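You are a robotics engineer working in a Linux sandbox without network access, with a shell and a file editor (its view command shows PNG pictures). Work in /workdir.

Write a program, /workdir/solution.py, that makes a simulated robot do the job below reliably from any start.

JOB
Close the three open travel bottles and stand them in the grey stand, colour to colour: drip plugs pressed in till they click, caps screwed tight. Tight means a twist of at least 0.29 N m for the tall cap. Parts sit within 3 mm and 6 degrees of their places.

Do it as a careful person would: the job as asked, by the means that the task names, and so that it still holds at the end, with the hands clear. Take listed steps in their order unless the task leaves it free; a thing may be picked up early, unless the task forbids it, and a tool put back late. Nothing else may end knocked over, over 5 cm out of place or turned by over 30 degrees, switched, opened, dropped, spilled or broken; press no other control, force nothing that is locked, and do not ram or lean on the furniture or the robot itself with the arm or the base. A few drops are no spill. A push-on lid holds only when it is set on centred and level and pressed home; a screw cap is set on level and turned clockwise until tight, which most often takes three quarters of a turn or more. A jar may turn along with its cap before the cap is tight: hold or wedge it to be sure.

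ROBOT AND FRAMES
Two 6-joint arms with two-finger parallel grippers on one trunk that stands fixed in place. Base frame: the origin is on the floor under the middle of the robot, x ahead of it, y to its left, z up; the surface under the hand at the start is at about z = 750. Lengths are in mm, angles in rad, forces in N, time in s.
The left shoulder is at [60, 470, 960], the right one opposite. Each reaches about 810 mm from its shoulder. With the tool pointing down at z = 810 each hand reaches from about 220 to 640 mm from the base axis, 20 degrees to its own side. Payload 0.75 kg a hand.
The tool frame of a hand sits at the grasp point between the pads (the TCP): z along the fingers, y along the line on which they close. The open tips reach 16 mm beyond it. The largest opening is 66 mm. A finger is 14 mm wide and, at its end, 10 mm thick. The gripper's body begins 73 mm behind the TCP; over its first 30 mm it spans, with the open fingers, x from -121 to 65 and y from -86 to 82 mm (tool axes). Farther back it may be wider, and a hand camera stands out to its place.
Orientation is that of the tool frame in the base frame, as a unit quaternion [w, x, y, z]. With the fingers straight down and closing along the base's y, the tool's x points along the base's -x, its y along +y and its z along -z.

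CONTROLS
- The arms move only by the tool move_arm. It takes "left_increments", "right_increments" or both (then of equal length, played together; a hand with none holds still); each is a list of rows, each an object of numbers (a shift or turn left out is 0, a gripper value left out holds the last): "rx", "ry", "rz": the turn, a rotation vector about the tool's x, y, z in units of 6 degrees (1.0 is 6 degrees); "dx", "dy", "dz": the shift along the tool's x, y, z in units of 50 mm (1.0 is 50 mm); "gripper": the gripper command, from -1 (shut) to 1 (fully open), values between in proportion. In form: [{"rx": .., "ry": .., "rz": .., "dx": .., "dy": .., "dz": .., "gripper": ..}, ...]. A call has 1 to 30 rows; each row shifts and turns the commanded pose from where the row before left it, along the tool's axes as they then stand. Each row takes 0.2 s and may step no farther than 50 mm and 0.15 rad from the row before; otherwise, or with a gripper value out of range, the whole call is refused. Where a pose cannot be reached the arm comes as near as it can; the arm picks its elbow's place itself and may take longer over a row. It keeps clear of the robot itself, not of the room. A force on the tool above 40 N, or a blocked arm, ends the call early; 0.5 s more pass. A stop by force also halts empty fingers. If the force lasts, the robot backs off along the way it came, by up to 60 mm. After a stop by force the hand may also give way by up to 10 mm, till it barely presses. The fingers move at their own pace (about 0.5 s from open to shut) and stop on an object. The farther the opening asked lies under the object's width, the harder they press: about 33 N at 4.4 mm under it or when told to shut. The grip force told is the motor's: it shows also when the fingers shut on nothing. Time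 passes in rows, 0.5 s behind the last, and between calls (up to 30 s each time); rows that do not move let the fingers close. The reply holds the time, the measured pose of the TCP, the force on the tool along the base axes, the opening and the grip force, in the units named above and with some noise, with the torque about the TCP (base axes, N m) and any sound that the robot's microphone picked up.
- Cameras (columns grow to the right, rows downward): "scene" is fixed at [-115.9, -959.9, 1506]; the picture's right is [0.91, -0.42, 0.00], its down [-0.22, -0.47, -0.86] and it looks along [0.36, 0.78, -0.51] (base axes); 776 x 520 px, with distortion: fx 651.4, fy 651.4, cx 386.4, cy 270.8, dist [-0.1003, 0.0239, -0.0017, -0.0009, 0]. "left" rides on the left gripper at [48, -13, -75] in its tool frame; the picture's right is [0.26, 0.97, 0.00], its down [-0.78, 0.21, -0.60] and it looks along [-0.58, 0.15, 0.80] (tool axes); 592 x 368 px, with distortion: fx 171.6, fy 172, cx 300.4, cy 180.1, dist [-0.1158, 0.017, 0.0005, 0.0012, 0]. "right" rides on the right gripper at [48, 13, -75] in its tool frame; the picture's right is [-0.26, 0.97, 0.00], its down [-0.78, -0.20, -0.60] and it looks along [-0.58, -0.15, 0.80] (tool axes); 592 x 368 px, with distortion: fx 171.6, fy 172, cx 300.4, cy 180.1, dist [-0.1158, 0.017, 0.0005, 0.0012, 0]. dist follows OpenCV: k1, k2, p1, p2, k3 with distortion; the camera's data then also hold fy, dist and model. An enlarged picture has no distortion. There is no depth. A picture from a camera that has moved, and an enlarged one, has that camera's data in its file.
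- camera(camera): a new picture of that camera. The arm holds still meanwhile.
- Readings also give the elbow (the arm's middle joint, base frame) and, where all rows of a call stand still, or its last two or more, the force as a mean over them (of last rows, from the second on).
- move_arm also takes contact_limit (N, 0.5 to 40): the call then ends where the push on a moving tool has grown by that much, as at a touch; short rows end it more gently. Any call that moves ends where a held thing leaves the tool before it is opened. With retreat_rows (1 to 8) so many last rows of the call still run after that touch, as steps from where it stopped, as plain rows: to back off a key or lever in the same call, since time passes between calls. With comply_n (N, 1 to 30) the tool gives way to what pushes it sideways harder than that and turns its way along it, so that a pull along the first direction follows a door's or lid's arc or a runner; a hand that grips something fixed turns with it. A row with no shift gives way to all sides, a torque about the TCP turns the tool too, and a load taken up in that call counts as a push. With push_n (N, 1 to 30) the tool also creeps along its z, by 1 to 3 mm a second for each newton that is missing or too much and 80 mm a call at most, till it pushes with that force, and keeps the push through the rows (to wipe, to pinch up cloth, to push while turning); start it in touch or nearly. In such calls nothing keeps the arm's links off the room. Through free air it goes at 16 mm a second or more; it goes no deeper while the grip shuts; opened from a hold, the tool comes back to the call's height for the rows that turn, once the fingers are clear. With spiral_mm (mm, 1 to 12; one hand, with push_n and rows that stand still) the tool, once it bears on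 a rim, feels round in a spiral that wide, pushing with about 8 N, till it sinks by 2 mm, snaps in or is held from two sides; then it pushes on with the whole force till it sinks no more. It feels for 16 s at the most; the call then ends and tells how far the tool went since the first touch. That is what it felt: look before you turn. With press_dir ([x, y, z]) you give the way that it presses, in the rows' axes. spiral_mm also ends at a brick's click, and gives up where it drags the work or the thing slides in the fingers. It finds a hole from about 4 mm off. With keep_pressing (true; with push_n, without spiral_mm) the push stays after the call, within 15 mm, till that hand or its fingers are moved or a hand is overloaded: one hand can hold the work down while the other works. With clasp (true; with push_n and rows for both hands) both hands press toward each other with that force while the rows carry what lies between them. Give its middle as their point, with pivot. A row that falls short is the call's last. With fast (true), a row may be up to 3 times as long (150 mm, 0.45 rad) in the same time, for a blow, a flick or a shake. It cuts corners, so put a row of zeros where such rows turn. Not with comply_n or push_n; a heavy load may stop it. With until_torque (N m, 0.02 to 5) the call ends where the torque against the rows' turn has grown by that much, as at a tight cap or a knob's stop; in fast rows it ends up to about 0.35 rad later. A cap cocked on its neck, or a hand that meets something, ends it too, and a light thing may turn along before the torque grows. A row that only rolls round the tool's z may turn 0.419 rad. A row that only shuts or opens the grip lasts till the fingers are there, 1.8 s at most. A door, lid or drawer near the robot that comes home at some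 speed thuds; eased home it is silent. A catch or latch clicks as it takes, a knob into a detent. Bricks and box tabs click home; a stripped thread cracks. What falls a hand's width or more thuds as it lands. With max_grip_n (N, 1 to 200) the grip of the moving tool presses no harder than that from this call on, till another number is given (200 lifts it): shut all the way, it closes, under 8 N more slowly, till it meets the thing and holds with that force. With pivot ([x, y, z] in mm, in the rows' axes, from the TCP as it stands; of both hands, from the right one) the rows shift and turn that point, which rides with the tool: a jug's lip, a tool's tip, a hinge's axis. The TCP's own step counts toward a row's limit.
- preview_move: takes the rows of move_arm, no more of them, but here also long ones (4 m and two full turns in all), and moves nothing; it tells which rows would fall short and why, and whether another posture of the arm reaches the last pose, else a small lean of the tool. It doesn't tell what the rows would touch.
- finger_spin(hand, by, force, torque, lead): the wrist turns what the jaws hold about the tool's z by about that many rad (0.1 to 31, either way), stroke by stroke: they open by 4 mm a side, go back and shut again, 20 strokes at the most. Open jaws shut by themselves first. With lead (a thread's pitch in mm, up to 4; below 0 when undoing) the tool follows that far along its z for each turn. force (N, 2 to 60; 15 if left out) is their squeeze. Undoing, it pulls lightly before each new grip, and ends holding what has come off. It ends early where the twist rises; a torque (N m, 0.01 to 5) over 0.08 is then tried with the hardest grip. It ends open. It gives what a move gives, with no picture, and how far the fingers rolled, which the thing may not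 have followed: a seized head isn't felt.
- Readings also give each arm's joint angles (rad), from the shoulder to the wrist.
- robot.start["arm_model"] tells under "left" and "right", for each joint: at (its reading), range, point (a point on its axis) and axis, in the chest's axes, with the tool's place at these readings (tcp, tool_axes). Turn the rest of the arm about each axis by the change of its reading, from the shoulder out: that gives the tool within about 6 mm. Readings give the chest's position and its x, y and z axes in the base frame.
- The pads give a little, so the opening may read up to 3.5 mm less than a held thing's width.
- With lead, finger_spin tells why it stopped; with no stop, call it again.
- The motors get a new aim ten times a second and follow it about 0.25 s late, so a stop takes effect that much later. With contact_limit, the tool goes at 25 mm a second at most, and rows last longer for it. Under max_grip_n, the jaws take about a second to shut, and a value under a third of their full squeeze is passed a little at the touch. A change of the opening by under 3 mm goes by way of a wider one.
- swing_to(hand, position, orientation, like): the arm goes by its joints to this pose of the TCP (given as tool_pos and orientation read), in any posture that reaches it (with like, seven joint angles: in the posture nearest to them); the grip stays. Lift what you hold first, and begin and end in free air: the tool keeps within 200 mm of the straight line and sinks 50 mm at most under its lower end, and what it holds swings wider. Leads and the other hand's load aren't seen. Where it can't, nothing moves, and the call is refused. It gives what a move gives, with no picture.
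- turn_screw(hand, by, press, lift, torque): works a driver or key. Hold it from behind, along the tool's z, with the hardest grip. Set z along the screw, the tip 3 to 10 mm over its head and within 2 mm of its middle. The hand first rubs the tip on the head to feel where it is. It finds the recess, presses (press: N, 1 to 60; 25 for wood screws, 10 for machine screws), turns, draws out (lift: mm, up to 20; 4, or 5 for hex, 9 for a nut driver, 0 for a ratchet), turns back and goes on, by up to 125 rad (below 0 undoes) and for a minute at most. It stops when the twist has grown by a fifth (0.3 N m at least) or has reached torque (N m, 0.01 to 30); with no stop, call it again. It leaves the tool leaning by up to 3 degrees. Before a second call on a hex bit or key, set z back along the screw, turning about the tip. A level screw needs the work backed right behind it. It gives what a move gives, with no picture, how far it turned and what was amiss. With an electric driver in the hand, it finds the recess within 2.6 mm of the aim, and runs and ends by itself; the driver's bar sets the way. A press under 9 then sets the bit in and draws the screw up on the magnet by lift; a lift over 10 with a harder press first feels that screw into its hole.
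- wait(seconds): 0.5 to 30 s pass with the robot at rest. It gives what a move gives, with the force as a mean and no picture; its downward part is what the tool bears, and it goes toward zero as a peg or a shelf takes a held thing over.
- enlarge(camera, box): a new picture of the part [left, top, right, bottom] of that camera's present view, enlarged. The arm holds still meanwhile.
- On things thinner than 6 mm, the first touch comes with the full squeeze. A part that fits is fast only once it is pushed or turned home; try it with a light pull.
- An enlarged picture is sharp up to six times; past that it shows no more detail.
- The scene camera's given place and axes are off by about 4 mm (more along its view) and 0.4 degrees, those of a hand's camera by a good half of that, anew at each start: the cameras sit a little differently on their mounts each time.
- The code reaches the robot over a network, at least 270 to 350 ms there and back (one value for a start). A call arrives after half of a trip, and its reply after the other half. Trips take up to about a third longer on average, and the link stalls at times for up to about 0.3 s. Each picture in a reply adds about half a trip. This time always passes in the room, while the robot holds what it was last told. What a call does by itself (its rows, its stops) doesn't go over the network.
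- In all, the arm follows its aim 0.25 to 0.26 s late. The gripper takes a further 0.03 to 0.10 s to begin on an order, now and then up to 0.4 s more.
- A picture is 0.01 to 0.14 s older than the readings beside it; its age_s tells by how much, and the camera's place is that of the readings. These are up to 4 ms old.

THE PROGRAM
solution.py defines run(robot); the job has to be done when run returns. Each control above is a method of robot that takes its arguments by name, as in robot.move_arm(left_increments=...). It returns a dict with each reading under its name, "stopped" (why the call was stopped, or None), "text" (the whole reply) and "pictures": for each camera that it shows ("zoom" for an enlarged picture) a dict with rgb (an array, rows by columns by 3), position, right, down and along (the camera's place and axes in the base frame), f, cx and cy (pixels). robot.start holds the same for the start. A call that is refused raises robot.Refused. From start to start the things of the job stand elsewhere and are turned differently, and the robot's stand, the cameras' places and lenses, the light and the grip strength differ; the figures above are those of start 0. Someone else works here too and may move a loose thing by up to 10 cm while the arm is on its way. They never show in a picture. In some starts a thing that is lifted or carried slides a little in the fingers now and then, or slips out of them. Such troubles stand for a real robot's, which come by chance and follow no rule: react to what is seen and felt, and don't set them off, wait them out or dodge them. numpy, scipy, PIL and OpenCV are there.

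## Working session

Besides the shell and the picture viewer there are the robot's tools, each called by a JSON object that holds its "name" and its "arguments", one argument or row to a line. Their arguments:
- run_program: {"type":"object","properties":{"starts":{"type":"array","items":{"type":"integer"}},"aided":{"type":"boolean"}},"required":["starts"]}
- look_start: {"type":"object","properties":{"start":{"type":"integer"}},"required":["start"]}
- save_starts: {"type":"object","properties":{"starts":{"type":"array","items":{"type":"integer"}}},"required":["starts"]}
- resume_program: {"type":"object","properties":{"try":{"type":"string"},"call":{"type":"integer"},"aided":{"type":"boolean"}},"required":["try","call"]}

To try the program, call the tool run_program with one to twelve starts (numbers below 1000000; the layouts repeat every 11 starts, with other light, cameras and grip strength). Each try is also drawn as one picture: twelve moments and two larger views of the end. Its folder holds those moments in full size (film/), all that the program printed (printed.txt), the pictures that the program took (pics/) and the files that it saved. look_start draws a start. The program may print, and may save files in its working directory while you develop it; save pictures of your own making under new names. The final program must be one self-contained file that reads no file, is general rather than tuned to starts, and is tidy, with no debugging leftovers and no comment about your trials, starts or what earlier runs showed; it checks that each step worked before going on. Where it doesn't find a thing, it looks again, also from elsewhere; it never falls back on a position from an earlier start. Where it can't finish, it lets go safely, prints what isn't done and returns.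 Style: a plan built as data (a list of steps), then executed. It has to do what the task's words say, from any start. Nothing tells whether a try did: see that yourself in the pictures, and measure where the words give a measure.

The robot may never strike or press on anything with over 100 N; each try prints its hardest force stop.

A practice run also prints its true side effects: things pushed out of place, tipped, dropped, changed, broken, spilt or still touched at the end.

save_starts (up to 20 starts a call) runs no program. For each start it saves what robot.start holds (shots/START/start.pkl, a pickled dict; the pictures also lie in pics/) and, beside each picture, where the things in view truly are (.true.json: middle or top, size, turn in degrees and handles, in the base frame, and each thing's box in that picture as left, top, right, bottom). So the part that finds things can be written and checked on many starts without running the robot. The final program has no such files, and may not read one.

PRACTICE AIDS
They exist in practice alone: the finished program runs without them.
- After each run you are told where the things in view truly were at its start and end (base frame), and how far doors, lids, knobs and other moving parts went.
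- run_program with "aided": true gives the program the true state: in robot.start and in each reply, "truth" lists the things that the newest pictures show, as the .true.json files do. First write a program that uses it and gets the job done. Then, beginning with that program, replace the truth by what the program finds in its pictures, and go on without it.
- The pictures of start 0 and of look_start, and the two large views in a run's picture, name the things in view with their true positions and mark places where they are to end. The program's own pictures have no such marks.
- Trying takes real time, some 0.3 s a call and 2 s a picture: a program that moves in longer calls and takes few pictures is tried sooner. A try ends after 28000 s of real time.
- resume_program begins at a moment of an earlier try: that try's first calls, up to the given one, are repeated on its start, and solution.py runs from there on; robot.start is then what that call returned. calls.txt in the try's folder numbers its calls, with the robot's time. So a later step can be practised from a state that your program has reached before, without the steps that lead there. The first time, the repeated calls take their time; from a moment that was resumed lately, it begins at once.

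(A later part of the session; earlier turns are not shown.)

```bash
cd /workdir/dev; cat p1_geometry.py p2a_vision.py p2b_outline.py
```

```text
"""Close three travel bottles (drip plug, then screw cap) and stand them in their stand.

Lengths are in mm, angles in rad and poses are 4 x 4 matrices, unless a name says otherwise.
"""
import copy
import itertools
from collections import Counter
from contextlib import contextmanager
from dataclasses import dataclass, replace
from functools import lru_cache
from typing import NamedTuple

import cv2
import numpy as np
from scipy.ndimage import map_coordinates
from scipy.optimize import least_squares
from scipy.spatial import ConvexHull
from scipy.spatial.transform import Rotation

SIDES = ("left", "right")
COLOURS = ("blue", "pink", "green")
UP = np.array([0.0, 0.0, 1.0])
DEG = np.pi / 180

TABLE_Z = 750.0
BOARD_Z = 756.0
STAND_Z = 782.0
STAND_HALF = (95.0, 31.0)
HOLE_OFFSET = {"blue": 60.0, "pink": 0.0, "green": -60.0}
RING_RADII = (19.0, 25.0)


class Setback(Exception):
    """A step did not work out; it may be tried again from what is seen then."""


# ---------------------------------------------------------------- geometry

def norm(vector):
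    return float(np.linalg.norm(vector))


def unit(vectors):
    vectors = np.asarray(vectors, float)
    return vectors / np.maximum(np.linalg.norm(vectors, axis=-1, keepdims=True), 1e-9)


def rot(vector):
    return cv2.Rodrigues(np.asarray(vector, float))[0]


def rot_y(angle):
    c, s = np.cos(angle), np.sin(angle)
    return np.array([[c, 0, s], [0, 1, 0], [-s, 0, c]])


def rot_z(angle):
    c, s = np.cos(angle), np.sin(angle)
    return np.array([[c, -s, 0], [s, c, 0], [0, 0, 1]])


def turn_of(matrix):
    return Rotation.from_matrix(matrix[:3, :3]).as_rotvec()


def angle_between(a, b):
    return float(np.arctan2(norm(np.cross(a, b)), np.dot(a, b)))


def turn_onto(a, b):
    """The smallest rotation that takes direction a to direction b."""
    return rot(unit(np.cross(a, b)) * angle_between(a, b))


def wrap(angle):
    return (angle + np.pi) % (2 * np.pi) - np.pi


def bearing(vector):
    return float(np.arctan2(vector[1], vector[0]))


def level(angle):
    return np.array([np.cos(angle), np.sin(angle), 0.0])


def across(axis):
    """Two unit vectors square to an axis and to each other."""
    first = unit(np.cross(axis, [1, 0, 0] if abs(axis[0]) < 0.8 else [0, 1, 0]))
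    return first, np.cross(axis, first)


def frame(rotation, position):
    pose = np.eye(4)
    pose[:3, :3], pose[:3, 3] = rotation, position
    return pose


def inverse(pose):
    return frame(pose[:3, :3].T, -pose[:3, :3].T @ pose[:3, 3])


def carry(pose, points):
    return np.asarray(points) @ pose[:3, :3].T + pose[:3, 3]


def shifted(pose, shift):
    return frame(pose[:3, :3], pose[:3, 3] + shift)


def nudge(six):
    """A small pose change given as a shift and a rotation vector."""
    return frame(rot(six[3:]), six[:3])


def gap(pose, target):
    """Shift and rotation vector from one pose to another, in the axes they are given in."""
    return np.r_[target[:3, 3] - pose[:3, 3], turn_of(target[:3, :3] @ pose[:3, :3].T)]


def blend(pose, target, share):
    step = gap(pose, target) * share
    return frame(rot(step[3:]) @ pose[:3, :3], pose[:3, 3] + step[:3])


def hand_axes(heading, lean=0.0, roll=0.0):
    """Tool axes with the fingers down, swung by `lean` toward `heading`, then rolled."""
    return rot_z(heading) @ rot_y(np.pi - lean) @ rot_z(roll)


# ---------------------------------------------------------------- kinematics

class Chain:
    """Closed-form kinematics of one arm, built from the robot's own description of it."""

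    JOINTS = [0, 1, 3, 4, 5, 6]
    MARGINS = np.array([0.04, 0.015, 0.04, 0.04, 0.04, 0.04])

    def __init__(self, model, chest):
        at = np.array(model["at"])[self.JOINTS]
        points = np.array(model["point"])[self.JOINTS]
        upper = points[2] - points[1]
        self.limits = np.array(model["range"])[self.JOINTS]
        self.sign = np.sign(model["axis"][0][2])
        self.upper = norm(upper)
        self.fore = norm(points[4] - points[2])
        self.hand = norm(model["tcp"] - points[4])
        self.kink = np.arccos(upper[2] / self.upper) - at[1]
        self.base = chest @ frame(np.eye(3), points[1])
        self.zero = np.zeros(6)
        self.twist = np.eye(3)
        axes = chest[:3, :3] @ np.array(model["tool_axes"]).T
        self.twist = rot_z(turn_of(self.pose(at)[:3, :3].T @ axes)[2])

    @property
    def shoulder(self):
        return self.base[:3, 3]

    def links(self, joints):
        """The elbow, the wrist and the tool's pose."""
        q = joints + self.zero
        plane = self.base[:3, :3] @ rot_z(self.sign * q[0])
        elbow = self.shoulder + plane @ rot_y(q[1] + self.kink)[:, 2] * self.upper
        fore = plane @ rot_y(q[1] + q[2])
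        wrist = elbow + fore[:, 2] * self.fore
        tool = fore @ rot_z(self.sign * q[3]) @ rot_y(q[4]) @ rot_z(self.sign * q[5]) @ self.twist
        return elbow, wrist, frame(tool, wrist + tool[:, 2] * self.hand)

    def pose(self, joints):
        return self.links(joints)[2]

    def jacobian(self, joints):
        here = self.pose(joints)
        return np.array([gap(here, self.pose(joints + step)) / 1e-4 for step in np.eye(6) * 1e-4]).T

    def solve(self, pose, least_bend=0.2):
        """Joints for a pose with the elbow up and the forearm unflipped, or None."""
        local = inverse(self.base) @ pose
        wrist = local[:3, 3] - local[:3, 2] * self.hand
        cosine = (wrist @ wrist - self.upper ** 2 - self.fore ** 2) / (2 * self.upper * self.fore)
        if not -0.8 < cosine < np.cos(least_bend):
            return None
        bend = np.arccos(cosine)
        heading = bearing(wrist)
        lean = np.arctan2(np.hypot(*wrist[:2]), wrist[2]) - np.arctan2(
            self.fore * np.sin(bend), self.upper + self.fore * cosine)
        rest = (rot_z(heading) @ rot_y(lean + bend)).T @ local[:3, :3] @ self.twist.T
        swivel = (np.arctan2(rest[1, 2], rest[0, 2]) + np.pi / 2) % np.pi - np.pi / 2
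        rest = rot_z(-swivel) @ rest
        pitch = np.arctan2(rest[0, 2], rest[2, 2])
        roll = np.arctan2(rest[1, 0], rest[1, 1])
        q = np.array([self.sign * heading, lean - self.kink, bend + self.kink,
                      self.sign * swivel, pitch, self.sign * roll]) - self.zero
        inside = (q > self.limits[:, 0] + self.MARGINS) & (q < self.limits[:, 1] - self.MARGINS)
        return q if inside.all() else None


# ---------------------------------------------------------------- pictures

TINT_WEIGHTS = {"blue": (-1.0, 0.0, 1.0), "pink": (1.0, -2.0, 1.0), "green": (-1.0, 2.0, -1.0)}
TINT_LEVEL = {"blue": 0.09, "pink": 0.09, "green": 0.15}


class View:
    """A picture with its lens, the camera pose that came with it and the corrected pose."""

    def __init__(self, picture):
        self.rgb = cv2.GaussianBlur(np.asarray(picture["rgb"], np.float32), (0, 0), 0.7)
        self.size = np.array(self.rgb.shape[1::-1], float)
        self.focal = np.array([picture["f"], picture.get("fy", picture["f"])], float)
        self.middle = np.array([picture["cx"], picture["cy"]], float)
        self.dist = np.array(picture.get("dist", np.zeros(5)), float)
        axes = np.array([picture["right"], picture["down"], picture["along"]], float).T
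        self.told = frame(Rotation.from_matrix(axes).as_matrix(), picture["position"])
        self.pose = self.told
        self.tool = None
        self.layers = {channel: self.rgb[..., channel] for channel in range(3)}

    @property
    def eye(self):
        return self.pose[:3, 3]

    def project(self, points, pose=None):
        """Pixels of points; those far outside the lens's field come out far outside the picture."""
        pose = self.pose if pose is None else pose
        local = (np.asarray(points) - pose[:3, 3]) @ pose[:3, :3]
        depth = np.maximum(local[..., 2], 1.0)
        x, y = local[..., 0] / depth, local[..., 1] / depth
        if self.dist.any():
            k1, k2, p1, p2, k3 = self.dist
            r2 = np.minimum(x * x + y * y, 7.0)
            gain = 1 + r2 * (k1 + r2 * (k2 + r2 * k3))
            xy = np.clip(x * y, -4, 4)
            x, y = (x * gain + 2 * p1 * xy + p2 * (r2 + 2 * np.minimum(x * x, r2)),
                    y * gain + 2 * p2 * xy + p1 * (r2 + 2 * np.minimum(y * y, r2)))
        return np.stack([x, y], -1) * self.focal + self.middle

    def rays(self, pixels):
        plain = (np.asarray(pixels, float) - self.middle) / self.focal
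        if self.dist.any():
            criteria = (cv2.TERM_CRITERIA_COUNT, 30, 0)
            plain = cv2.undistortPointsIter(plain.reshape(-1, 1, 2), np.eye(3), self.dist,
                                            None, None, criteria).reshape(plain.shape)
        return unit(np.concatenate([plain, np.ones_like(plain[..., :1])], -1) @ self.pose[:3, :3].T)

    def on_level(self, pixels, height):
        rays = self.rays(pixels)
        return self.eye + rays * ((height - self.eye[2]) / np.minimum(rays[..., 2:], -1e-3))

    def shows(self, pixels, margin=0.0):
        return ((pixels >= margin) & (pixels <= self.size - 1 - margin)).all(-1)

    def scale(self, point):
        """Pixels to the millimetre at a point."""
        sides = across(unit(point - self.eye))
        return float(np.mean([norm(self.project(point + s) - self.project(point)) for s in sides]))

    def layer(self, name):
        """A channel by its number, a colour's strength regardless of shade, or the "light"."""
        if name not in self.layers:
            total = self.rgb.sum(-1)
            self.layers[name] = (total / 3 if name == "light"
                                 else self.rgb @ np.float32(TINT_WEIGHTS[name]) / (total + 40))
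        return self.layers[name]

    def mask(self, colour):
        return self.layer(colour) > TINT_LEVEL[colour]

    def sample(self, name, pixels, outside=np.nan):
        where = [pixels[..., 1], pixels[..., 0]]
        return map_coordinates(self.layer(name), where, order=1, cval=outside)

    def is_black(self, pixels):
        """Where the picture shows the robot's own black parts."""
        tint = np.max([self.sample(c, pixels, 0) / TINT_LEVEL[c] for c in COLOURS], 0)
        return (self.sample("light", pixels, 0) < 42) & (tint < 1)


def profiles(view, name, pixels, normals, span):
    steps = np.arange(-span - 1.5, span + 1.6, 0.5)
    return steps, view.sample(name, pixels[:, None] + steps[:, None] * normals[:, None])


def peaks(steps, response):
    """The sub-pixel place and the height of each row's greatest value."""
    response = np.nan_to_num(response, nan=-1.0)
    rows = np.arange(len(response))
    best = np.clip(response.argmax(1), 1, response.shape[1] - 2)
    before, top, after = (response[rows, best + k] for k in (-1, 0, 1))
    fine = np.clip((before - after) / (2 * np.minimum(before - 2 * top + after, -1e-6)), -1, 1)
    return steps[best] + fine * 0.5, top


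def colour_edges(view, colour, pixels, normals, span):
    """Where a colour ends along outward normals, and which of these edges are usable."""
    steps, values = profiles(view, colour, pixels, normals, span)
    offset, fall = peaks(steps[3:-3], values[:, :-6] - values[:, 6:])
    edges = pixels + normals * offset[:, None]
    inside = view.sample(colour, edges - 2 * normals, 0) > 0.8 * TINT_LEVEL[colour]
    return edges, (fall > 0.45 * TINT_LEVEL[colour]) & inside


def sharp_edges(view, pixels, normals, span):
    """Where the picture changes most along the normals, and whether that stands out."""
    steps = np.arange(-span - 1.5, span + 1.6, 0.5)
    places = pixels[:, None] + steps[:, None] * normals[:, None]
    values = np.stack([view.sample(channel, places) for channel in range(3)], -1)
    change = np.linalg.norm(values[:, 4:] - values[:, :-4], axis=-1)
    offset, step = peaks(steps[2:-2], change / np.sqrt(values[:, 2:-2].mean(-1) + 20))
    return pixels + normals * offset[:, None], (step > 0.7) & (abs(offset) < span)


def robust_fit(residuals, guess, sigma, width, rounds=4):
    """Gauss-Newton with Cauchy weights of that width and a prior about zero; also the curvature."""
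    x = np.array(guess, float)
    steps = np.diag(np.minimum(sigma, 1.0) * 1e-3)
    for _ in range(rounds):
        error = residuals(x)
        slope = np.array([(residuals(x + s) - error) / s.sum() for s in steps]).T
        weight = 1 / (1 + (error / width) ** 2) / (3 * width) ** 2
        curvature = slope.T @ (slope * weight[:, None])
        x -= np.linalg.solve(curvature + np.diag(sigma ** -2.0),
                             slope.T @ (weight * error) + x / sigma ** 2)
    return x, curvature


def circle(count):
    angles = np.arange(count) * 2 * np.pi / count
    return np.c_[np.cos(angles), np.sin(angles), np.zeros(count)]


def loop_normals(view, points, outward, pose=None):
    """Pixels of a closed loop of points, with the normals that point the outward way."""
    pixels = view.project(points, pose)
    tangent = np.roll(pixels, -1, 0) - np.roll(pixels, 1, 0)
    normals = unit(tangent[:, ::-1] * [1, -1])
    side = ((view.project(points + 0.1 * outward, pose) - pixels) * normals).sum(1)
    return pixels, normals * np.sign(side)[:, None]


# ---------------------------------------------------------------- the stand

@dataclass
class Stand:
    centre: np.ndarray
    heading: float

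    def hole(self, colour):
        return self.centre + level(self.heading) * HOLE_OFFSET[colour]

    def local(self, points):
        return (np.asarray(points) - self.centre) @ rot_z(self.heading)


def spot_stand(view, around, reach):
    """The best match for the three rings in a top view of the picture, and its score (0 to 1)."""
    cell = 2.5
    ticks = np.arange(-reach - 90, reach + 90, cell)
    ground = np.stack(np.meshgrid(around[0] + ticks, around[1] + ticks, [STAND_Z]), -1)[:, :, 0]
    pixels = view.project(ground).astype(np.float32)
    radius = np.hypot(*np.meshgrid(np.arange(-14, 15), np.arange(-14, 15))) * cell
    ring, blank = (radius > 18.5) & (radius < 25.5), (radius < 14) | ((radius > 29) & (radius < 35))
    kernel = np.float32(ring / ring.sum() - blank / blank.sum())
    match = {}
    for colour in COLOURS:
        top = cv2.remap(np.float32(view.mask(colour)), pixels, None, cv2.INTER_LINEAR)
        match[colour] = cv2.dilate(cv2.filter2D(top, -1, kernel), np.ones((3, 3)))
    best = (-1.0, None)
    for heading in np.arange(0, 360, 3) * DEG:
        total = 0
        for colour in COLOURS:
            shift = np.c_[np.eye(2), -level(heading)[:2] * HOLE_OFFSET[colour] / cell]
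            total = total + cv2.warpAffine(match[colour], shift, match[colour].shape) / 3
        total = cv2.GaussianBlur(total, (0, 0), 1)
        where = np.unravel_index(total.argmax(), total.shape)
        if total[where] > best[0]:
            best = (float(total[where]), Stand(ground[where].astype(float), heading))
    return best[1], best[0]


def fit_to_stand(view, stand, start, sigma):
    """Move the camera till the stand's rings lie on their picture.

    Returns the camera's pose, the curvature of the fit and the share of the rings that was seen.
    """
    ring = circle(60)
    pivot = frame(np.eye(3), stand.centre)

    def camera(x):
        return pivot @ nudge(x) @ inverse(pivot) @ start

    x, scale = np.zeros(6), view.scale(stand.centre)
    for slack in (5.0, 4.0, 2.5, 1.5, 1.0, 1.0):
        span = max(2.0, slack * scale)
        found = []
        for colour, (radius, way) in itertools.product(COLOURS, zip(RING_RADII, (-1, 1))):
            points = stand.hole(colour) + ring * radius
            pixels, normals = loop_normals(view, points, ring * way, camera(x))
            edges, usable = colour_edges(view, colour, pixels, normals, span)
            found.append(np.c_[points, edges, normals][usable])
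        points, edges, normals = np.split(np.concatenate(found), [3, 5], 1)

        def misfit(x):
            return ((view.project(points, camera(x)) - edges) * normals).sum(1)

        x, curvature = robust_fit(misfit, x, np.array(sigma), max(0.4, span / 8))
    return camera(x), curvature, (abs(misfit(x)) < max(0.8, 0.35 * scale)).sum() / (6 * len(ring))


def stand_as_seen(stand, seen):
    """The change of a camera's pose that makes a stand seen at one place lie at another."""
    return frame(rot_z(stand.heading), stand.centre) @ inverse(frame(rot_z(seen.heading), seen.centre))


def moved_stand(stand, change):
    return Stand(np.r_[carry(change, stand.centre)[:2], STAND_Z], stand.heading + turn_of(change)[2])


def settle_stand(view, rough):
    """The stand's place on its level, fitted finely to one picture."""
    pose, _, _ = fit_to_stand(view, rough, view.pose, [20, 20, 0.01, 1e-4, 1e-4, 0.1])
    return moved_stand(rough, view.pose @ inverse(pose))


# ---------------------------------------------------------------- outlines of solids

def hull_of(view, points, pose=None):
    """The corners of a convex solid's outline: their places, their pixels, the sides' normals."""
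    pixels = view.project(points, pose)
    order = cv2.convexHull(np.float32(pixels), returnPoints=False)[:, 0]
    points, pixels = points[order], pixels[order]
    sides = np.roll(pixels, -1, 0) - pixels
    return points, pixels, unit(sides[:, ::-1] * [1, -1])


def depth_in(hull, pixels):
    """How far inside a convex outline pixels lie; below zero they are outside."""
    _, corners, normals = hull
    return ((corners * normals).sum(1) - pixels @ normals.T).min(-1)


def outline(view, solids, count=90, pose=None):
    """Points along the joint outline of convex solids, with their pixels and outward normals."""
    hulls = [hull_of(view, solid, pose) for solid in solids]
    lengths = [np.r_[0, np.cumsum(np.linalg.norm(np.roll(h[1], -1, 0) - h[1], axis=1))] for h in hulls]
    step = max(max(run[-1] for run in lengths) / count, 0.7)
    found = []
    for hull, run in zip(hulls, lengths):
        corners, _, normals = hull
        at = np.arange(step / 2, run[-1], step)
        side = np.searchsorted(run, at) - 1
        share = ((at - run[side]) / (run[side + 1] - run[side]))[:, None]
        points = corners[side] * (1 - share) + np.roll(corners, -1, 0)[side] * share
        pixels = view.project(points, pose)
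        free = view.shows(pixels, 2)
        for other in hulls:
            if other is not hull:
                free &= depth_in(other, pixels) < -0.3
        found.append(np.c_[points, pixels, normals[side]][free])
    return np.split(np.concatenate(found), [3, 5], 1)


# ---------------------------------------------------------------- the fingers in the picture

TIP_X, TIP_Z = 2.9, 16.5
PADS = np.array([TIP_X, 0, TIP_Z - 4])
FINGER_END = ((0.0, 5.1, 0.15, 1.75), (-40.0, 13.3, 2.0, 19.0))
FINGER_ROOT = (FINGER_END[1], (-80.0, 24.0, 2.0, 34.0))


def finger_solids(width, sections=FINGER_END):
    """Both fingers in the tool's frame; a section is depth, half breadth, inner and outer face."""
    return [np.array([[TIP_X + x * half, way * (width / 2 + y), TIP_Z + depth]
                      for depth, half, *faces in sections for x in (-1, 1) for y in faces])
            for way in (-1, 1)]


def fit_fingers(view, width):
    """How far the camera sits from its assumed place on the hand, or None if that is unclear."""
    mount = inverse(view.tool) @ view.pose
    scale = view.scale(carry(view.tool, [0, 0, TIP_Z]))
    shift = np.zeros(3)
    for slack in (9.0, 6.0, 4.0, 2.5, 1.5, 1.0, 1.0):
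        span = max(2.0, slack * scale)
        points, pixels, normals = outline(view, finger_solids(width), 240, shifted(mount, shift))
        steps, light = profiles(view, "light", pixels, normals, span)
        offset, rise = peaks(steps[3:-3], (light[:, 6:] - light[:, :-6]) / (light[:, 6:] + light[:, :-6] + 30))
        edges = pixels + normals * offset[:, None]
        near_tip = points[:, 2] > TIP_Z - 22
        weight = np.where(points[:, 2] > TIP_Z - 4, 1.0, 0.4) * (rise > 0.1) * near_tip

        def misfit(shift):
            return ((view.project(points, shifted(mount, shift)) - edges) * normals).sum(1) * weight

        shift, _ = robust_fit(misfit, shift, np.full(3, 4.0), max(0.3, span / 6))
    good = (abs(misfit(shift)) < 0.8) & (weight > 0)
    return shift if good.sum() > 0.55 * near_tip.sum() else None
```

```bash
cd /workdir/dev; cat p2c_shapes.py p2d_parts.py
```

```text
# ---------------------------------------------------------------- shapes of the parts and the hands

# Each part is a stack of convex pieces, given by heights over its foot and radii.
PROFILES = {
    "bottle": (((0, 17.5), (68, 17.5), (78, 11.3)), ((78, 11.3), (92, 11.3))),
    "plug": (((0, 8.4), (1.1, 9.15), (8, 9.15)), ((8, 11.15), (9.5, 11.15)), ((9.5, 6.5), (18.5, 6.5), (23, 2.6))),
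    "cap": (((0, 14.45), (31.3, 14.45), (32.8, 13.15)),),
}
RIMS = {"bottle": (), "plug": ((1, 9.5, 11.15), (2, 23, 2.6)), "cap": ((0, 32.8, 13.15),)}
LYING_TILT = {"bottle": 90 * DEG, "plug": 117 * DEG, "cap": 90 * DEG}
SEAT_DEPTH = {"bottle": 20.0, "plug": 8.0, "cap": 12.5}
BAND = (39.3, 59.3, 17.55)
MOUTH = (91.2, 11.1)
HOLE_FLOOR_Z = 762.0
SEAT_HEIGHT = {"bottle": 0.0, "plug": 84.0, "cap": 81.0}
THREAD_DEPTH = 3.8


@lru_cache(None)
def solids_of(kind, count=36):
    return [np.concatenate([circle(count) * radius + UP * height for height, radius in piece])
            for piece in PROFILES[kind]]


@dataclass(eq=False)
class Part:
    kind: str
    colour: str
    pose: np.ndarray
    capped: bool = False

    def __str__(self):
        return f"the {self.colour} {self.kind}"

    @property
    def key(self):
        return self.kind, self.colour

    @property
    def length(self):
        return PROFILES[self.kind][-1][-1][0]

    @property
    def foot(self):
        return self.pose[:3, 3]

    @property
    def axis(self):
        return self.pose[:3, 2]

    @property
    def middle(self):
        return self.foot + self.axis * self.length / 2

    @property
    def tilt(self):
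        return angle_between(self.axis, UP)

    @property
    def rise(self):
        """How far the foot is above the height that it has in its place."""
        return self.foot[2] - HOLE_FLOOR_Z - SEAT_HEIGHT[self.kind]

    @property
    def riders(self):
        """The cap that a closed bottle takes along."""
        cap = Part("cap", self.colour, self.pose @ upright(UP * (SEAT_HEIGHT["cap"] - THREAD_DEPTH)))
        return [cap] * self.capped

    def points(self):
        own = carry(self.pose, np.concatenate(solids_of(self.kind, 12)))
        return np.concatenate([own, *(rider.points() for rider in self.riders)]) if self.capped else own

    def moved(self, change):
        return replace(self, pose=change @ self.pose)

    def shifted(self, shift):
        return replace(self, pose=shifted(self.pose, shift))

    def set_on(self, floor):
        return self.shifted(UP * (floor - self.points()[:, 2].min()))

    def swung(self, turn):
        return self.moved(frame(turn, self.middle - turn @ self.middle))

    def stood_up(self):
        return replace(self, pose=upright(self.middle - UP * self.length / 2))

    def righted(self):
        """The part once it has rocked back onto its foot, unless it leans too far for that."""
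        foot = np.r_[self.foot[:2], self.points()[:, 2].min()]
        return replace(self, pose=upright(foot)) if self.tilt < 35 * DEG else self

    def turned_over(self):
        return replace(self, pose=self.pose @ frame(rot_y(np.pi), UP * self.length))

    def distance(self, points):
        offset = points - self.foot
        height = offset @ self.axis
        radius = np.sqrt(np.maximum((offset ** 2).sum(1) - height ** 2, 0))
        return np.min([beyond(radius - max(r for _, r in piece),
                              np.maximum(piece[0][0] - height, height - piece[-1][0]))
                       for piece in PROFILES[self.kind]]
                      + [rider.distance(points) for rider in self.riders], 0)


def upright(foot):
    return frame(np.eye(3), foot)


def beyond(*excesses):
    """Distance from a box or a cylinder, from how far a point lies beyond each of its bounds."""
    excesses = np.array(excesses)
    return np.sqrt((np.maximum(excesses, 0) ** 2).sum(0)) + np.minimum(excesses.max(0), 0)


def block(xs, ys, zs):
    return np.array(list(itertools.product(xs, ys, zs)), float)


def skin_of(corners, spacing):
    """Points all over the surface of a convex solid."""
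    hull = ConvexHull(corners)
    points = [corners]
    for a, b, c in corners[hull.simplices]:
        count = int(max(norm(b - a), norm(c - a), norm(c - b)) / spacing * 2) + 1
        points.append([a + (b - a) * i / count + (c - a) * j / count
                       for i in range(count + 1) for j in range(count + 1 - i)])
    points = np.concatenate(points)
    first = np.unique(np.round(points / spacing), axis=0, return_index=True)[1]
    return np.r_[corners, points[first]]


@lru_cache(None)
class Hand:
    """The shape of a gripper at one opening, in the tool's frame."""

    FINGER = ((TIP_Z, 5.2, 2.5), (-20, 17.5, 18), (-50, 26, 28), (-73, 26, 36))
    CAMERA_BOX = ((-102, -88), (-121, -103), (-114, -118), (-72, -140), (-30, -140), (-30, -100))

    def __init__(self, side, opening):
        eye_y = -13 if side == "left" else 13
        fingers = [np.array([[TIP_X + x * breadth, way * (opening / 2 + y), z]
                             for z, breadth, thickness in self.FINGER
                             for x in (-1, 1) for y in (0, thickness)]) for way in (-1, 1)]
        body = [block((-32, 32), (-84, 82), (-73, -110)),
                np.r_[circle(8) * 14 + [52, eye_y, -76], circle(8) * 14 + [52, eye_y, -90],
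                      [[52, eye_y, -68]], block([30], (eye_y - 8, eye_y + 8), (-80, -105))],
                np.array([[x, y, z] for x, z in self.CAMERA_BOX for y in (-26, 26)], float),
                np.r_[circle(8) * 35 - UP * 110, circle(8) * 35 - UP * 225]]
        self.faces = [np.unique(ConvexHull(piece).equations.round(4), axis=0) for piece in fingers + body]
        self.skin = np.concatenate([skin_of(piece, 8.0) for piece in fingers]
                                   + [skin_of(piece, 14.0) for piece in body])

    def distance(self, pose, points):
        local = carry(inverse(pose), points)
        return np.min([(local @ face[:, :3].T + face[:, 3]).max(1) for face in self.faces], 0)


# ---------------------------------------------------------------- the room

class Room:
    """What is known to stand on the table. Boxes are given along and across the stand."""

    BOARD = ((-220, 200), (-160, 90), BOARD_Z)
    BOXES = (BOARD, ((-95, 95), (-31, 31), STAND_Z), ((-104, 104), (-40, 40), 767.0),
             ((-1000, -415), (-400, 150), 785.0), ((-1000, -440), (-400, 150), 875.0),
             ((400, 1000), (-400, 150), 790.0))
    RING_HOLDERS = ((-136, 5), (-183, -34), (-183, 46))
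    LEAFLET_GAP, LEAFLET_SLOPE = 228.0, 0.35
    PLATFORM, ARM_BASE = (123.0, 845.0), (108.0, 935.0)

    def __init__(self, stand, chains):
        self.stand, self.chains = stand, chains
        self.parts, self.borrowed = {}, {}
        self.plugged, self.doubted = set(), set()
        self.surveyed = False
        self.leaflet_gap = self.LEAFLET_GAP

    def note(self, part):
        self.parts[part.key] = part
        self.leaflet_gap = max(self.leaflet_gap, 35 - self.stand.local(part.middle)[1])

    def forget(self, part):
        self.parts.pop(part.key, None)

    @contextmanager
    def without(self, part):
        self.forget(part)
        try:
            yield
        finally:
            self.note(part)

    def is_over_stand(self, point):
        along, sideways, _ = self.stand.local(point)
        return abs(along) < STAND_HALF[0] and abs(sideways) < STAND_HALF[1]

    def level_at(self, point):
        along, sideways, _ = self.stand.local(point)
        (a0, a1), (s0, s1), top = self.BOARD
        if self.is_over_stand(point):
            return STAND_Z
        return top if a0 < along < a1 and s0 < sideways < s1 else TABLE_Z

    def is_flat(self, point, radius):
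        return len({self.level_at(point + way * radius) for way in circle(8)}) == 1

    def is_loose(self, part):
        """Whether a part rests on the table or the stand, rather than in a hole or on a bottle."""
        return not self.is_over_stand(part.middle) or (part.kind != "bottle" and part.middle[2] < STAND_Z + 25)

    def at_rest(self, part):
        """A part that is seen on level ground, set exactly on it in a way that it can rest."""
        floor = self.level_at(part.middle)
        if not self.is_loose(part) or not self.is_flat(part.middle, 18) or part.points()[:, 2].min() > floor + 3:
            return part
        propped = min(norm(self.stand.local(part.middle)[:2] - holder) for holder in self.RING_HOLDERS) < 32
        off = min((tilt - part.tilt for tilt in (0, LYING_TILT[part.kind], np.pi)), key=abs)
        if abs(off) < (8 if propped else 22) * DEG:
            part = part.swung(rot(unit(np.cross(UP, part.axis)) * off))
        return part.set_on(floor)

    def hole(self, colour):
        """The hole for a bottle, which may be a borrowed one while the bottle is being closed."""
        return self.stand.hole(self.borrowed.get(colour, colour))

    def seat(self, kind, colour):
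        """A part as it sits when it has been put in its place."""
        foot = np.r_[self.hole(colour)[:2], HOLE_FLOOR_Z]
        bottle = self.parts.get(("bottle", colour))
        if kind != "bottle" and bottle is not None and not self.is_loose(bottle):
            foot[:2] = bottle.middle[:2]
        return Part(kind, colour, upright(foot + UP * SEAT_HEIGHT[kind]))

    def is_in_line(self, part):
        """Whether a part stands upright over its hole."""
        return norm((part.foot - self.hole(part.colour))[:2]) < 6.5 and part.tilt < 6 * DEG

    def is_in_neck(self, plug):
        offset = norm((plug.foot - self.seat(*plug.key).foot)[:2])
        return offset < 9 and plug.tilt < 25 * DEG and -7 < plug.rise < 12

    def is_seated(self, part):
        return self.is_in_line(part) and -7 < part.rise < (2.5 if part.kind == "plug" else 4.5)

    def is_closed(self, part):
        """Whether the bottle that a part belongs to has something in or on its neck."""
        return part.colour in self.plugged or not self.is_loose(part) and any(
            other.colour == part.colour and other.kind != "bottle" and not self.is_loose(other)
            for other in self.parts.values())

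    def robot_clearance(self, points):
        """The least distance of the points from the robot's platform and the feet of its arms."""
        left, right = (chain.shoulder for chain in self.chains)
        ahead, aside, _ = ((points - (left + right) / 2) @ rot_z(bearing(left - right) - np.pi / 2)).T
        (front, deck), (radius, top) = self.PLATFORM, self.ARM_BASE
        if ahead.min() > front + 25:
            return 25.0
        from_foot = np.hypot(ahead, abs(aside) - norm(left - right) / 2)
        return min(beyond(ahead - front, points[:, 2] - deck).min(),
                   beyond(from_foot - radius, points[:, 2] - top).min())

    def fixed_clearance(self, points):
        """The least distance of the points from the furniture, counted up to 25 mm."""
        along, sideways, _ = self.stand.local(points).T
        z = points[:, 2]
        floor = TABLE_Z if self.surveyed else 860.0
        leaflet = self.leaflet_gap + self.LEAFLET_SLOPE * (z - TABLE_Z) + sideways
        least = min(25.0, z.min() - floor, leaflet.min(), self.robot_clearance(points))
        for (a0, a1), (s0, s1), top in self.BOXES:
            low = z < top + 25
            if low.any():
                a, s = along[low], sideways[low]
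                least = min(least, beyond(np.maximum(a0 - a, a - a1), np.maximum(s0 - s, s - s1), z[low] - top).min())
        low = z < 780
        for a, s in self.RING_HOLDERS if low.any() else ():
            least = min(least, beyond(np.hypot(along[low] - a, sideways[low] - s) - 13, z[low] - 766).min())
        return least

    def gaps(self, points):
        """The distances of the points from the parts near them."""
        gaps = {}
        for part in self.parts.values():
            near = points[(abs(points - part.middle) < part.length / 2 + 30).all(1)]
            if len(near):
                gaps[part] = part.distance(near).min()
        return gaps

    def clearance(self, points):
        return min([self.fixed_clearance(points), *self.gaps(points).values()])


# ---------------------------------------------------------------- parts in pictures

COLOUR_HEIGHT = {"bottle": 49.3, "plug": 9.0, "cap": 16.5}


def arc_normals(view, points, outward):
    pixels = view.project(points)
    normals = unit(np.gradient(pixels, axis=0)[:, ::-1] * [1, -1])
    side = ((view.project(points + 0.1 * outward) - pixels) * normals).sum(1)
    return np.c_[points, pixels, normals * np.sign(side)[:, None]]


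def band_outline(view, bottle):
    """The near edges and the sides of the band: the glass bends whatever lies behind them."""
    low, high, radius = BAND
    eye = carry(inverse(bottle.pose), view.eye)
    half = np.arccos(radius / max(np.hypot(*eye[:2]), radius + 3))
    around = np.array([level(bearing(eye) + share * half) for share in np.linspace(-0.9, 0.9, 24)])
    edges = [(around * radius + UP * low, -UP), (around * radius + UP * high, UP)]
    for side in (level(bearing(eye) - half), level(bearing(eye) + half)):
        edges.append((side * radius + np.outer(np.linspace(low + 2, high - 2, 12), UP), side))
    rows = [arc_normals(view, carry(bottle.pose, points), bottle.pose[:3, :3] @ way) for points, way in edges]
    return np.split(np.concatenate(rows), [3, 5], 1)


def part_outline(view, part):
    if part.kind == "bottle":
        return band_outline(view, part)
    return outline(view, [carry(part.pose, solid) for solid in solids_of(part.kind)])


def colour_middle(part):
    return part.foot + part.axis * COLOUR_HEIGHT[part.kind]


def opaque_solids(part):
    if part.kind == "bottle":
        return [carry(part.pose, np.concatenate([circle(16) * BAND[2] + UP * z for z in BAND[:2]]))]
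    return [carry(part.pose, solid) for solid in solids_of(part.kind, 16)]


def uncovered(view, pixels, covers, margin=1.5):
    free = view.shows(pixels, 2)
    for hull in covers:
        free &= depth_in(hull, pixels) < -margin
    return free


def rim_outline(view, part):
    """The edges of the flat faces that look toward the camera, where the part does not hide them."""
    ring, rows = circle(48) @ part.pose[:3, :3].T, [np.zeros((0, 7))]
    hulls = [hull_of(view, carry(part.pose, solid)) for solid in solids_of(part.kind)]
    for piece, height, radius in RIMS[part.kind]:
        middle = part.foot + part.axis * height
        if unit(view.eye - middle) @ part.axis > 0.15:
            points = (middle + ring * radius)[::1 if radius > 5 else 3]
            pixels, normals = loop_normals(view, points, points - middle)
            rows.append(np.c_[points, pixels, normals][uncovered(view, pixels, hulls[piece + 1:])])
    return np.split(np.concatenate(rows), [3, 5], 1)


def mouth_edges(view, bottle, covers, span):
    """The dark line of a bottle's mouth, if the picture looks into it."""
    ring = circle(48) @ bottle.pose[:3, :3].T
    points = bottle.foot + bottle.axis * MOUTH[0] + ring * MOUTH[1]
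    if unit(view.eye - points.mean(0)) @ bottle.axis < 0.45 or view.scale(points[0]) < 2:
        return np.zeros((0, 7)), 0
    pixels, normals = loop_normals(view, points, ring)
    reach = int(np.clip(1.8 * view.scale(points[0]), 3, 14))
    steps, light = profiles(view, "light", pixels, normals, span + reach / 2)
    beside = np.minimum(light[:, :-2 * reach], light[:, 2 * reach:])
    offset, dip = peaks(steps[reach:-reach], 1 - light[:, reach:-reach] / (beside + 5))
    free = uncovered(view, pixels, covers)
    return np.c_[points, pixels + normals * offset[:, None], normals][free & (dip > 0.2)], 0.7 * free.sum()


def edges_of(view, part, covers, span, closed):
    """Model points of a part with the edges found for them, and how many points should have shown.

    Colour fades where a face is seen at a grazing angle, so close pictures go by any sharp edge too.
    """
    points, pixels, normals = part_outline(view, part)
    edges, usable = colour_edges(view, part.colour, pixels, normals, span)
    free = uncovered(view, pixels, covers) & ~view.is_black(pixels - 2 * normals)
    if part.kind == "plug" and closed:
        free &= (points - part.foot) @ part.axis > SEAT_DEPTH["plug"] + 1
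    scale, found = view.scale(part.middle), []
    if scale > 3:
        sharp, clear = sharp_edges(view, edges, normals, 1.5)
        edges[clear] = sharp[clear]
        if span < 2.5 * scale:
            edges[~usable], usable[~usable] = sharp_edges(view, pixels[~usable], normals[~usable], span)
        rim, places, outward = rim_outline(view, part)
        sharp, clear = sharp_edges(view, places, outward, span)
        plain = uncovered(view, places, covers)
        found.append((np.c_[rim, sharp, outward][plain & clear], 0.8 * plain.sum()))
    if part.kind == "bottle" and not closed:
        found.append(mouth_edges(view, part, covers, span))
    found += [edges_of(view, rider, covers, span, closed) for rider in part.riders]
    rows, counts = zip((np.c_[points, edges, normals][free & usable], free.sum()), *found)
    return np.concatenate(rows), sum(counts)


@dataclass(eq=False)
class Sight:
    """A picture of a part, the outlines that cover it there and how far (mm) its aim may be off."""
    view: View
    covers: list
    drift: float = 0.0
    share: float = 0.0
    count: float = 0.0
    fitted_pose: np.ndarray = None

    def tint(self, colour, points):
        """How fully points show a colour (0 to 1), and which of them are in plain view."""
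        pixels = self.view.project(points)
        plain = uncovered(self.view, pixels, self.covers) & ~self.view.is_black(pixels)
        return np.clip(2 * self.view.sample(colour, pixels, 0) / TINT_LEVEL[colour] - 1, 0, 1), plain

    def near_side(self, kind, points):
        """Where colour shows for parts at these points: a bottle has it on its wall only."""
        return points + unit((self.view.eye - points) * [1, 1, 0]) * (BAND[2] if kind == "bottle" else 0)

    def shows(self, part):
        """Whether a part is where it is thought to be, or None if that place is hidden."""
        spot = self.near_side(part.kind, colour_middle(part))
        tint, plain = self.tint(part.colour, spot + block(*[(-3, 0, 3)] * 3))
        return tint[plain].mean() > 0.4 if plain.mean() > 0.7 else None


class Find(NamedTuple):
    """A part, the pictures that show it and how well it suits them."""
    score: float
    part: Part
    sights: list


def slid_into_place(part, sights, reach):
    """The part, shifted level to where the pictures have its colour inside its outline only."""
    ticks = np.arange(-reach, reach + 1, 3.0)
    shifts = block(ticks, ticks, [0])
    score = -0.2 * np.linalg.norm(shifts, axis=1)
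    for view in (sight.view for sight in sights):
        points, _, normals = part_outline(view, part)
        pixels, step = view.project(points + shifts[:, None]), normals * 2.5 * view.scale(part.middle)
        for way in (-1, 1):
            tint = view.sample(part.colour, pixels + way * step, 0) / TINT_LEVEL[part.colour]
            score -= way * np.clip(2 * tint - 1, 0, 1).sum(1)
    return part.shifted(shifts[score.argmax()])


def fit_part(part, sights, sigma, slacks=(5, 3.5, 2, 1.2, 0.8), basis=np.eye(3), closed=False):
    """Move a part till its edges lie on its pictures; each sight is told how well they then do."""
    centre = frame(basis, colour_middle(part))
    local = inverse(centre) @ part.pose
    scales = [sight.view.scale(centre[:3, 3]) for sight in sights]
    sigma = np.r_[sigma, np.repeat([max(sight.drift, 1e-3) for sight in sights], 2)]
    x = np.zeros(len(sigma))

    def camera(k, x):
        pose = sights[k].view.pose
        return shifted(pose, pose[:3, :2] @ x[6 + 2 * k:8 + 2 * k])

    for slack in slacks:
        pose, data = centre @ nudge(x[:6]) @ local, []
        for k, (sight, scale) in enumerate(zip(sights, scales)):
            span = max(2.0, slack * scale)
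            aimed = copy.copy(sight.view)
            aimed.pose = camera(k, x)
            rows, sight.count = edges_of(aimed, replace(part, pose=pose), sight.covers, span, closed)
            data.append((carry(inverse(pose), rows[:, :3]), rows[:, 3:5], rows[:, 5:], max(0.4, span / 6)))

        def misfits(x):
            pose = centre @ nudge(x[:6]) @ local
            return [((sights[k].view.project(carry(pose, points), camera(k, x)) - edges) * normals).sum(1)
                    for k, (points, edges, normals, _) in enumerate(data)]

        x, _ = robust_fit(lambda x: np.concatenate([m / d[3] for m, d in zip(misfits(x), data)]),
                          x, sigma, 1.0, 2)
    for k, (sight, scale, misfit) in enumerate(zip(sights, scales, misfits(x))):
        sight.fitted_pose = camera(k, x)
        sight.share = min(1.0, (abs(misfit) < max(0.8, 0.4 * scale)).sum() / max(sight.count, 25))
    return replace(part, pose=centre @ nudge(x[:6]) @ local)


def agreement(sights):
    """How well a fit suits its pictures, with the worst of three or more left out."""
    shares = sorted(sight.share for sight in sights)
    return float(np.mean(shares[-2:]) * 0.85 + np.mean(shares) * 0.15) if len(shares) > 1 else 0.0


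def resting(kind, colour, spot, floor, tilt=0.0, heading=0.0):
    """A part at rest on a floor, with the middle of its colour over a spot."""
    part = Part(kind, colour, frame(rot_z(heading) @ rot_y(tilt), np.zeros(3)))
    return part.shifted(spot - colour_middle(part)).set_on(floor)


def best_pose(kinds, colour, spot, floor, sights):
    """The agreement with the pictures and the part, for the best of the ways to rest on a spot."""
    guesses = []
    for kind in kinds:
        standing = resting(kind, colour, spot, floor)
        guesses.append(slid_into_place(standing, sights, 18) if kind == "bottle" else standing)
        if kind != "bottle" or spot[2] < 785:
            turns = range(0, 180 if kind == "cap" else 360, 45)
            guesses += [resting(kind, colour, spot, floor, LYING_TILT[kind], turn * DEG) for turn in turns]
    for slacks, keep in (((7, 4, 2), 4), ((4, 3, 2, 1.2, 1), 1), ((1.2, 1), 1)):
        rated = []
        for guess in guesses:
            sway = 0.02 if guess.kind == "bottle" else 0.25
            fitted = fit_part(guess, sights, [6, 6, 3, sway, sway, 0.35], slacks)
            afloat = abs(fitted.points()[:, 2].min() - floor)
            rated.append((agreement(sights) - 0.03 * max(afloat - 7, 0), fitted))
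        rated.sort(key=lambda pair: -pair[0])
        guesses = [fitted for _, fitted in rated[:keep]]
    return rated[0]


def recognise(kinds, colour, spot, floor, sights):
    """What best explains a patch of colour; a middling match is tried again from the place it came to."""
    score, part = best_pose(kinds, colour, spot, floor, sights)
    if 0.3 < score < 0.85:
        fresh = [replace(sight) for sight in sights]
        again, other = best_pose(kinds, colour, np.r_[colour_middle(part)[:2], spot[2]], floor, fresh)
        if again > score:
            return Find(again, other, fresh)
    return Find(score, part, sights)


def is_right_way_round(sight, cap):
    """Whether the end of a cap that a picture shows suits its pose, or None if that is unclear.

    At the open end the rim stands out from the hollow beside it; the closed end is even.
    """
    view = sight.view
    facing = unit(view.eye - cap.middle) @ cap.axis
    end = cap.middle + cap.axis * np.sign(facing) * cap.length / 2
    ring = circle(48) @ cap.pose[:3, :3].T
    rim, inside = (view.project(end + ring * radius, sight.fitted_pose) for radius in (12.2, 10.2))
    plain = uncovered(view, rim, sight.covers) & uncovered(view, inside, sight.covers)
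    if abs(facing) < 0.3 or sight.share < 0.6 or plain.mean() < 0.6 or view.scale(end) < 1.5:
        return None
    ratio = (view.sample("light", rim[plain]) + 15) / (view.sample("light", inside[plain]) + 15)
    contrast = np.median(abs(np.log(ratio)))
    return None if 0.045 < contrast < 0.08 else bool((contrast < 0.06) == (facing > 0))


def colour_spots(sights, kind, colour, stand, height, on_stand):
    """Places at one height, on or off the stand, where several pictures agree on a colour; the clearest first."""
    cell = 3.0
    along, sideways = np.meshgrid(np.arange(-430, 411, cell), np.arange(-315, 191, cell))
    ground = np.stack([along, sideways, 0 * along], -1) @ rot_z(stand.heading).T + stand.centre
    ground[..., 2] = height
    votes, voters = 0, 0
    for sight in sights:
        tint, plain = sight.tint(colour, sight.near_side(kind, ground))
        votes, voters = votes + tint * plain, voters + plain
    share = np.float32(np.clip(votes - 1, 0, None) / np.maximum(voters - 1, 1))
    share[((abs(along) < STAND_HALF[0]) & (abs(sideways) < STAND_HALF[1])) != on_stand] = 0
    share = cv2.GaussianBlur(share, (0, 0), 5 / cell) * np.where(sideways < -265, 0.5, 1)
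    tops = np.argwhere((share == cv2.dilate(share, np.ones((9, 9)))) & (share > 0.2))
    return [ground[tuple(top)] for top in sorted(tops, key=lambda top: -share[tuple(top)])]
```

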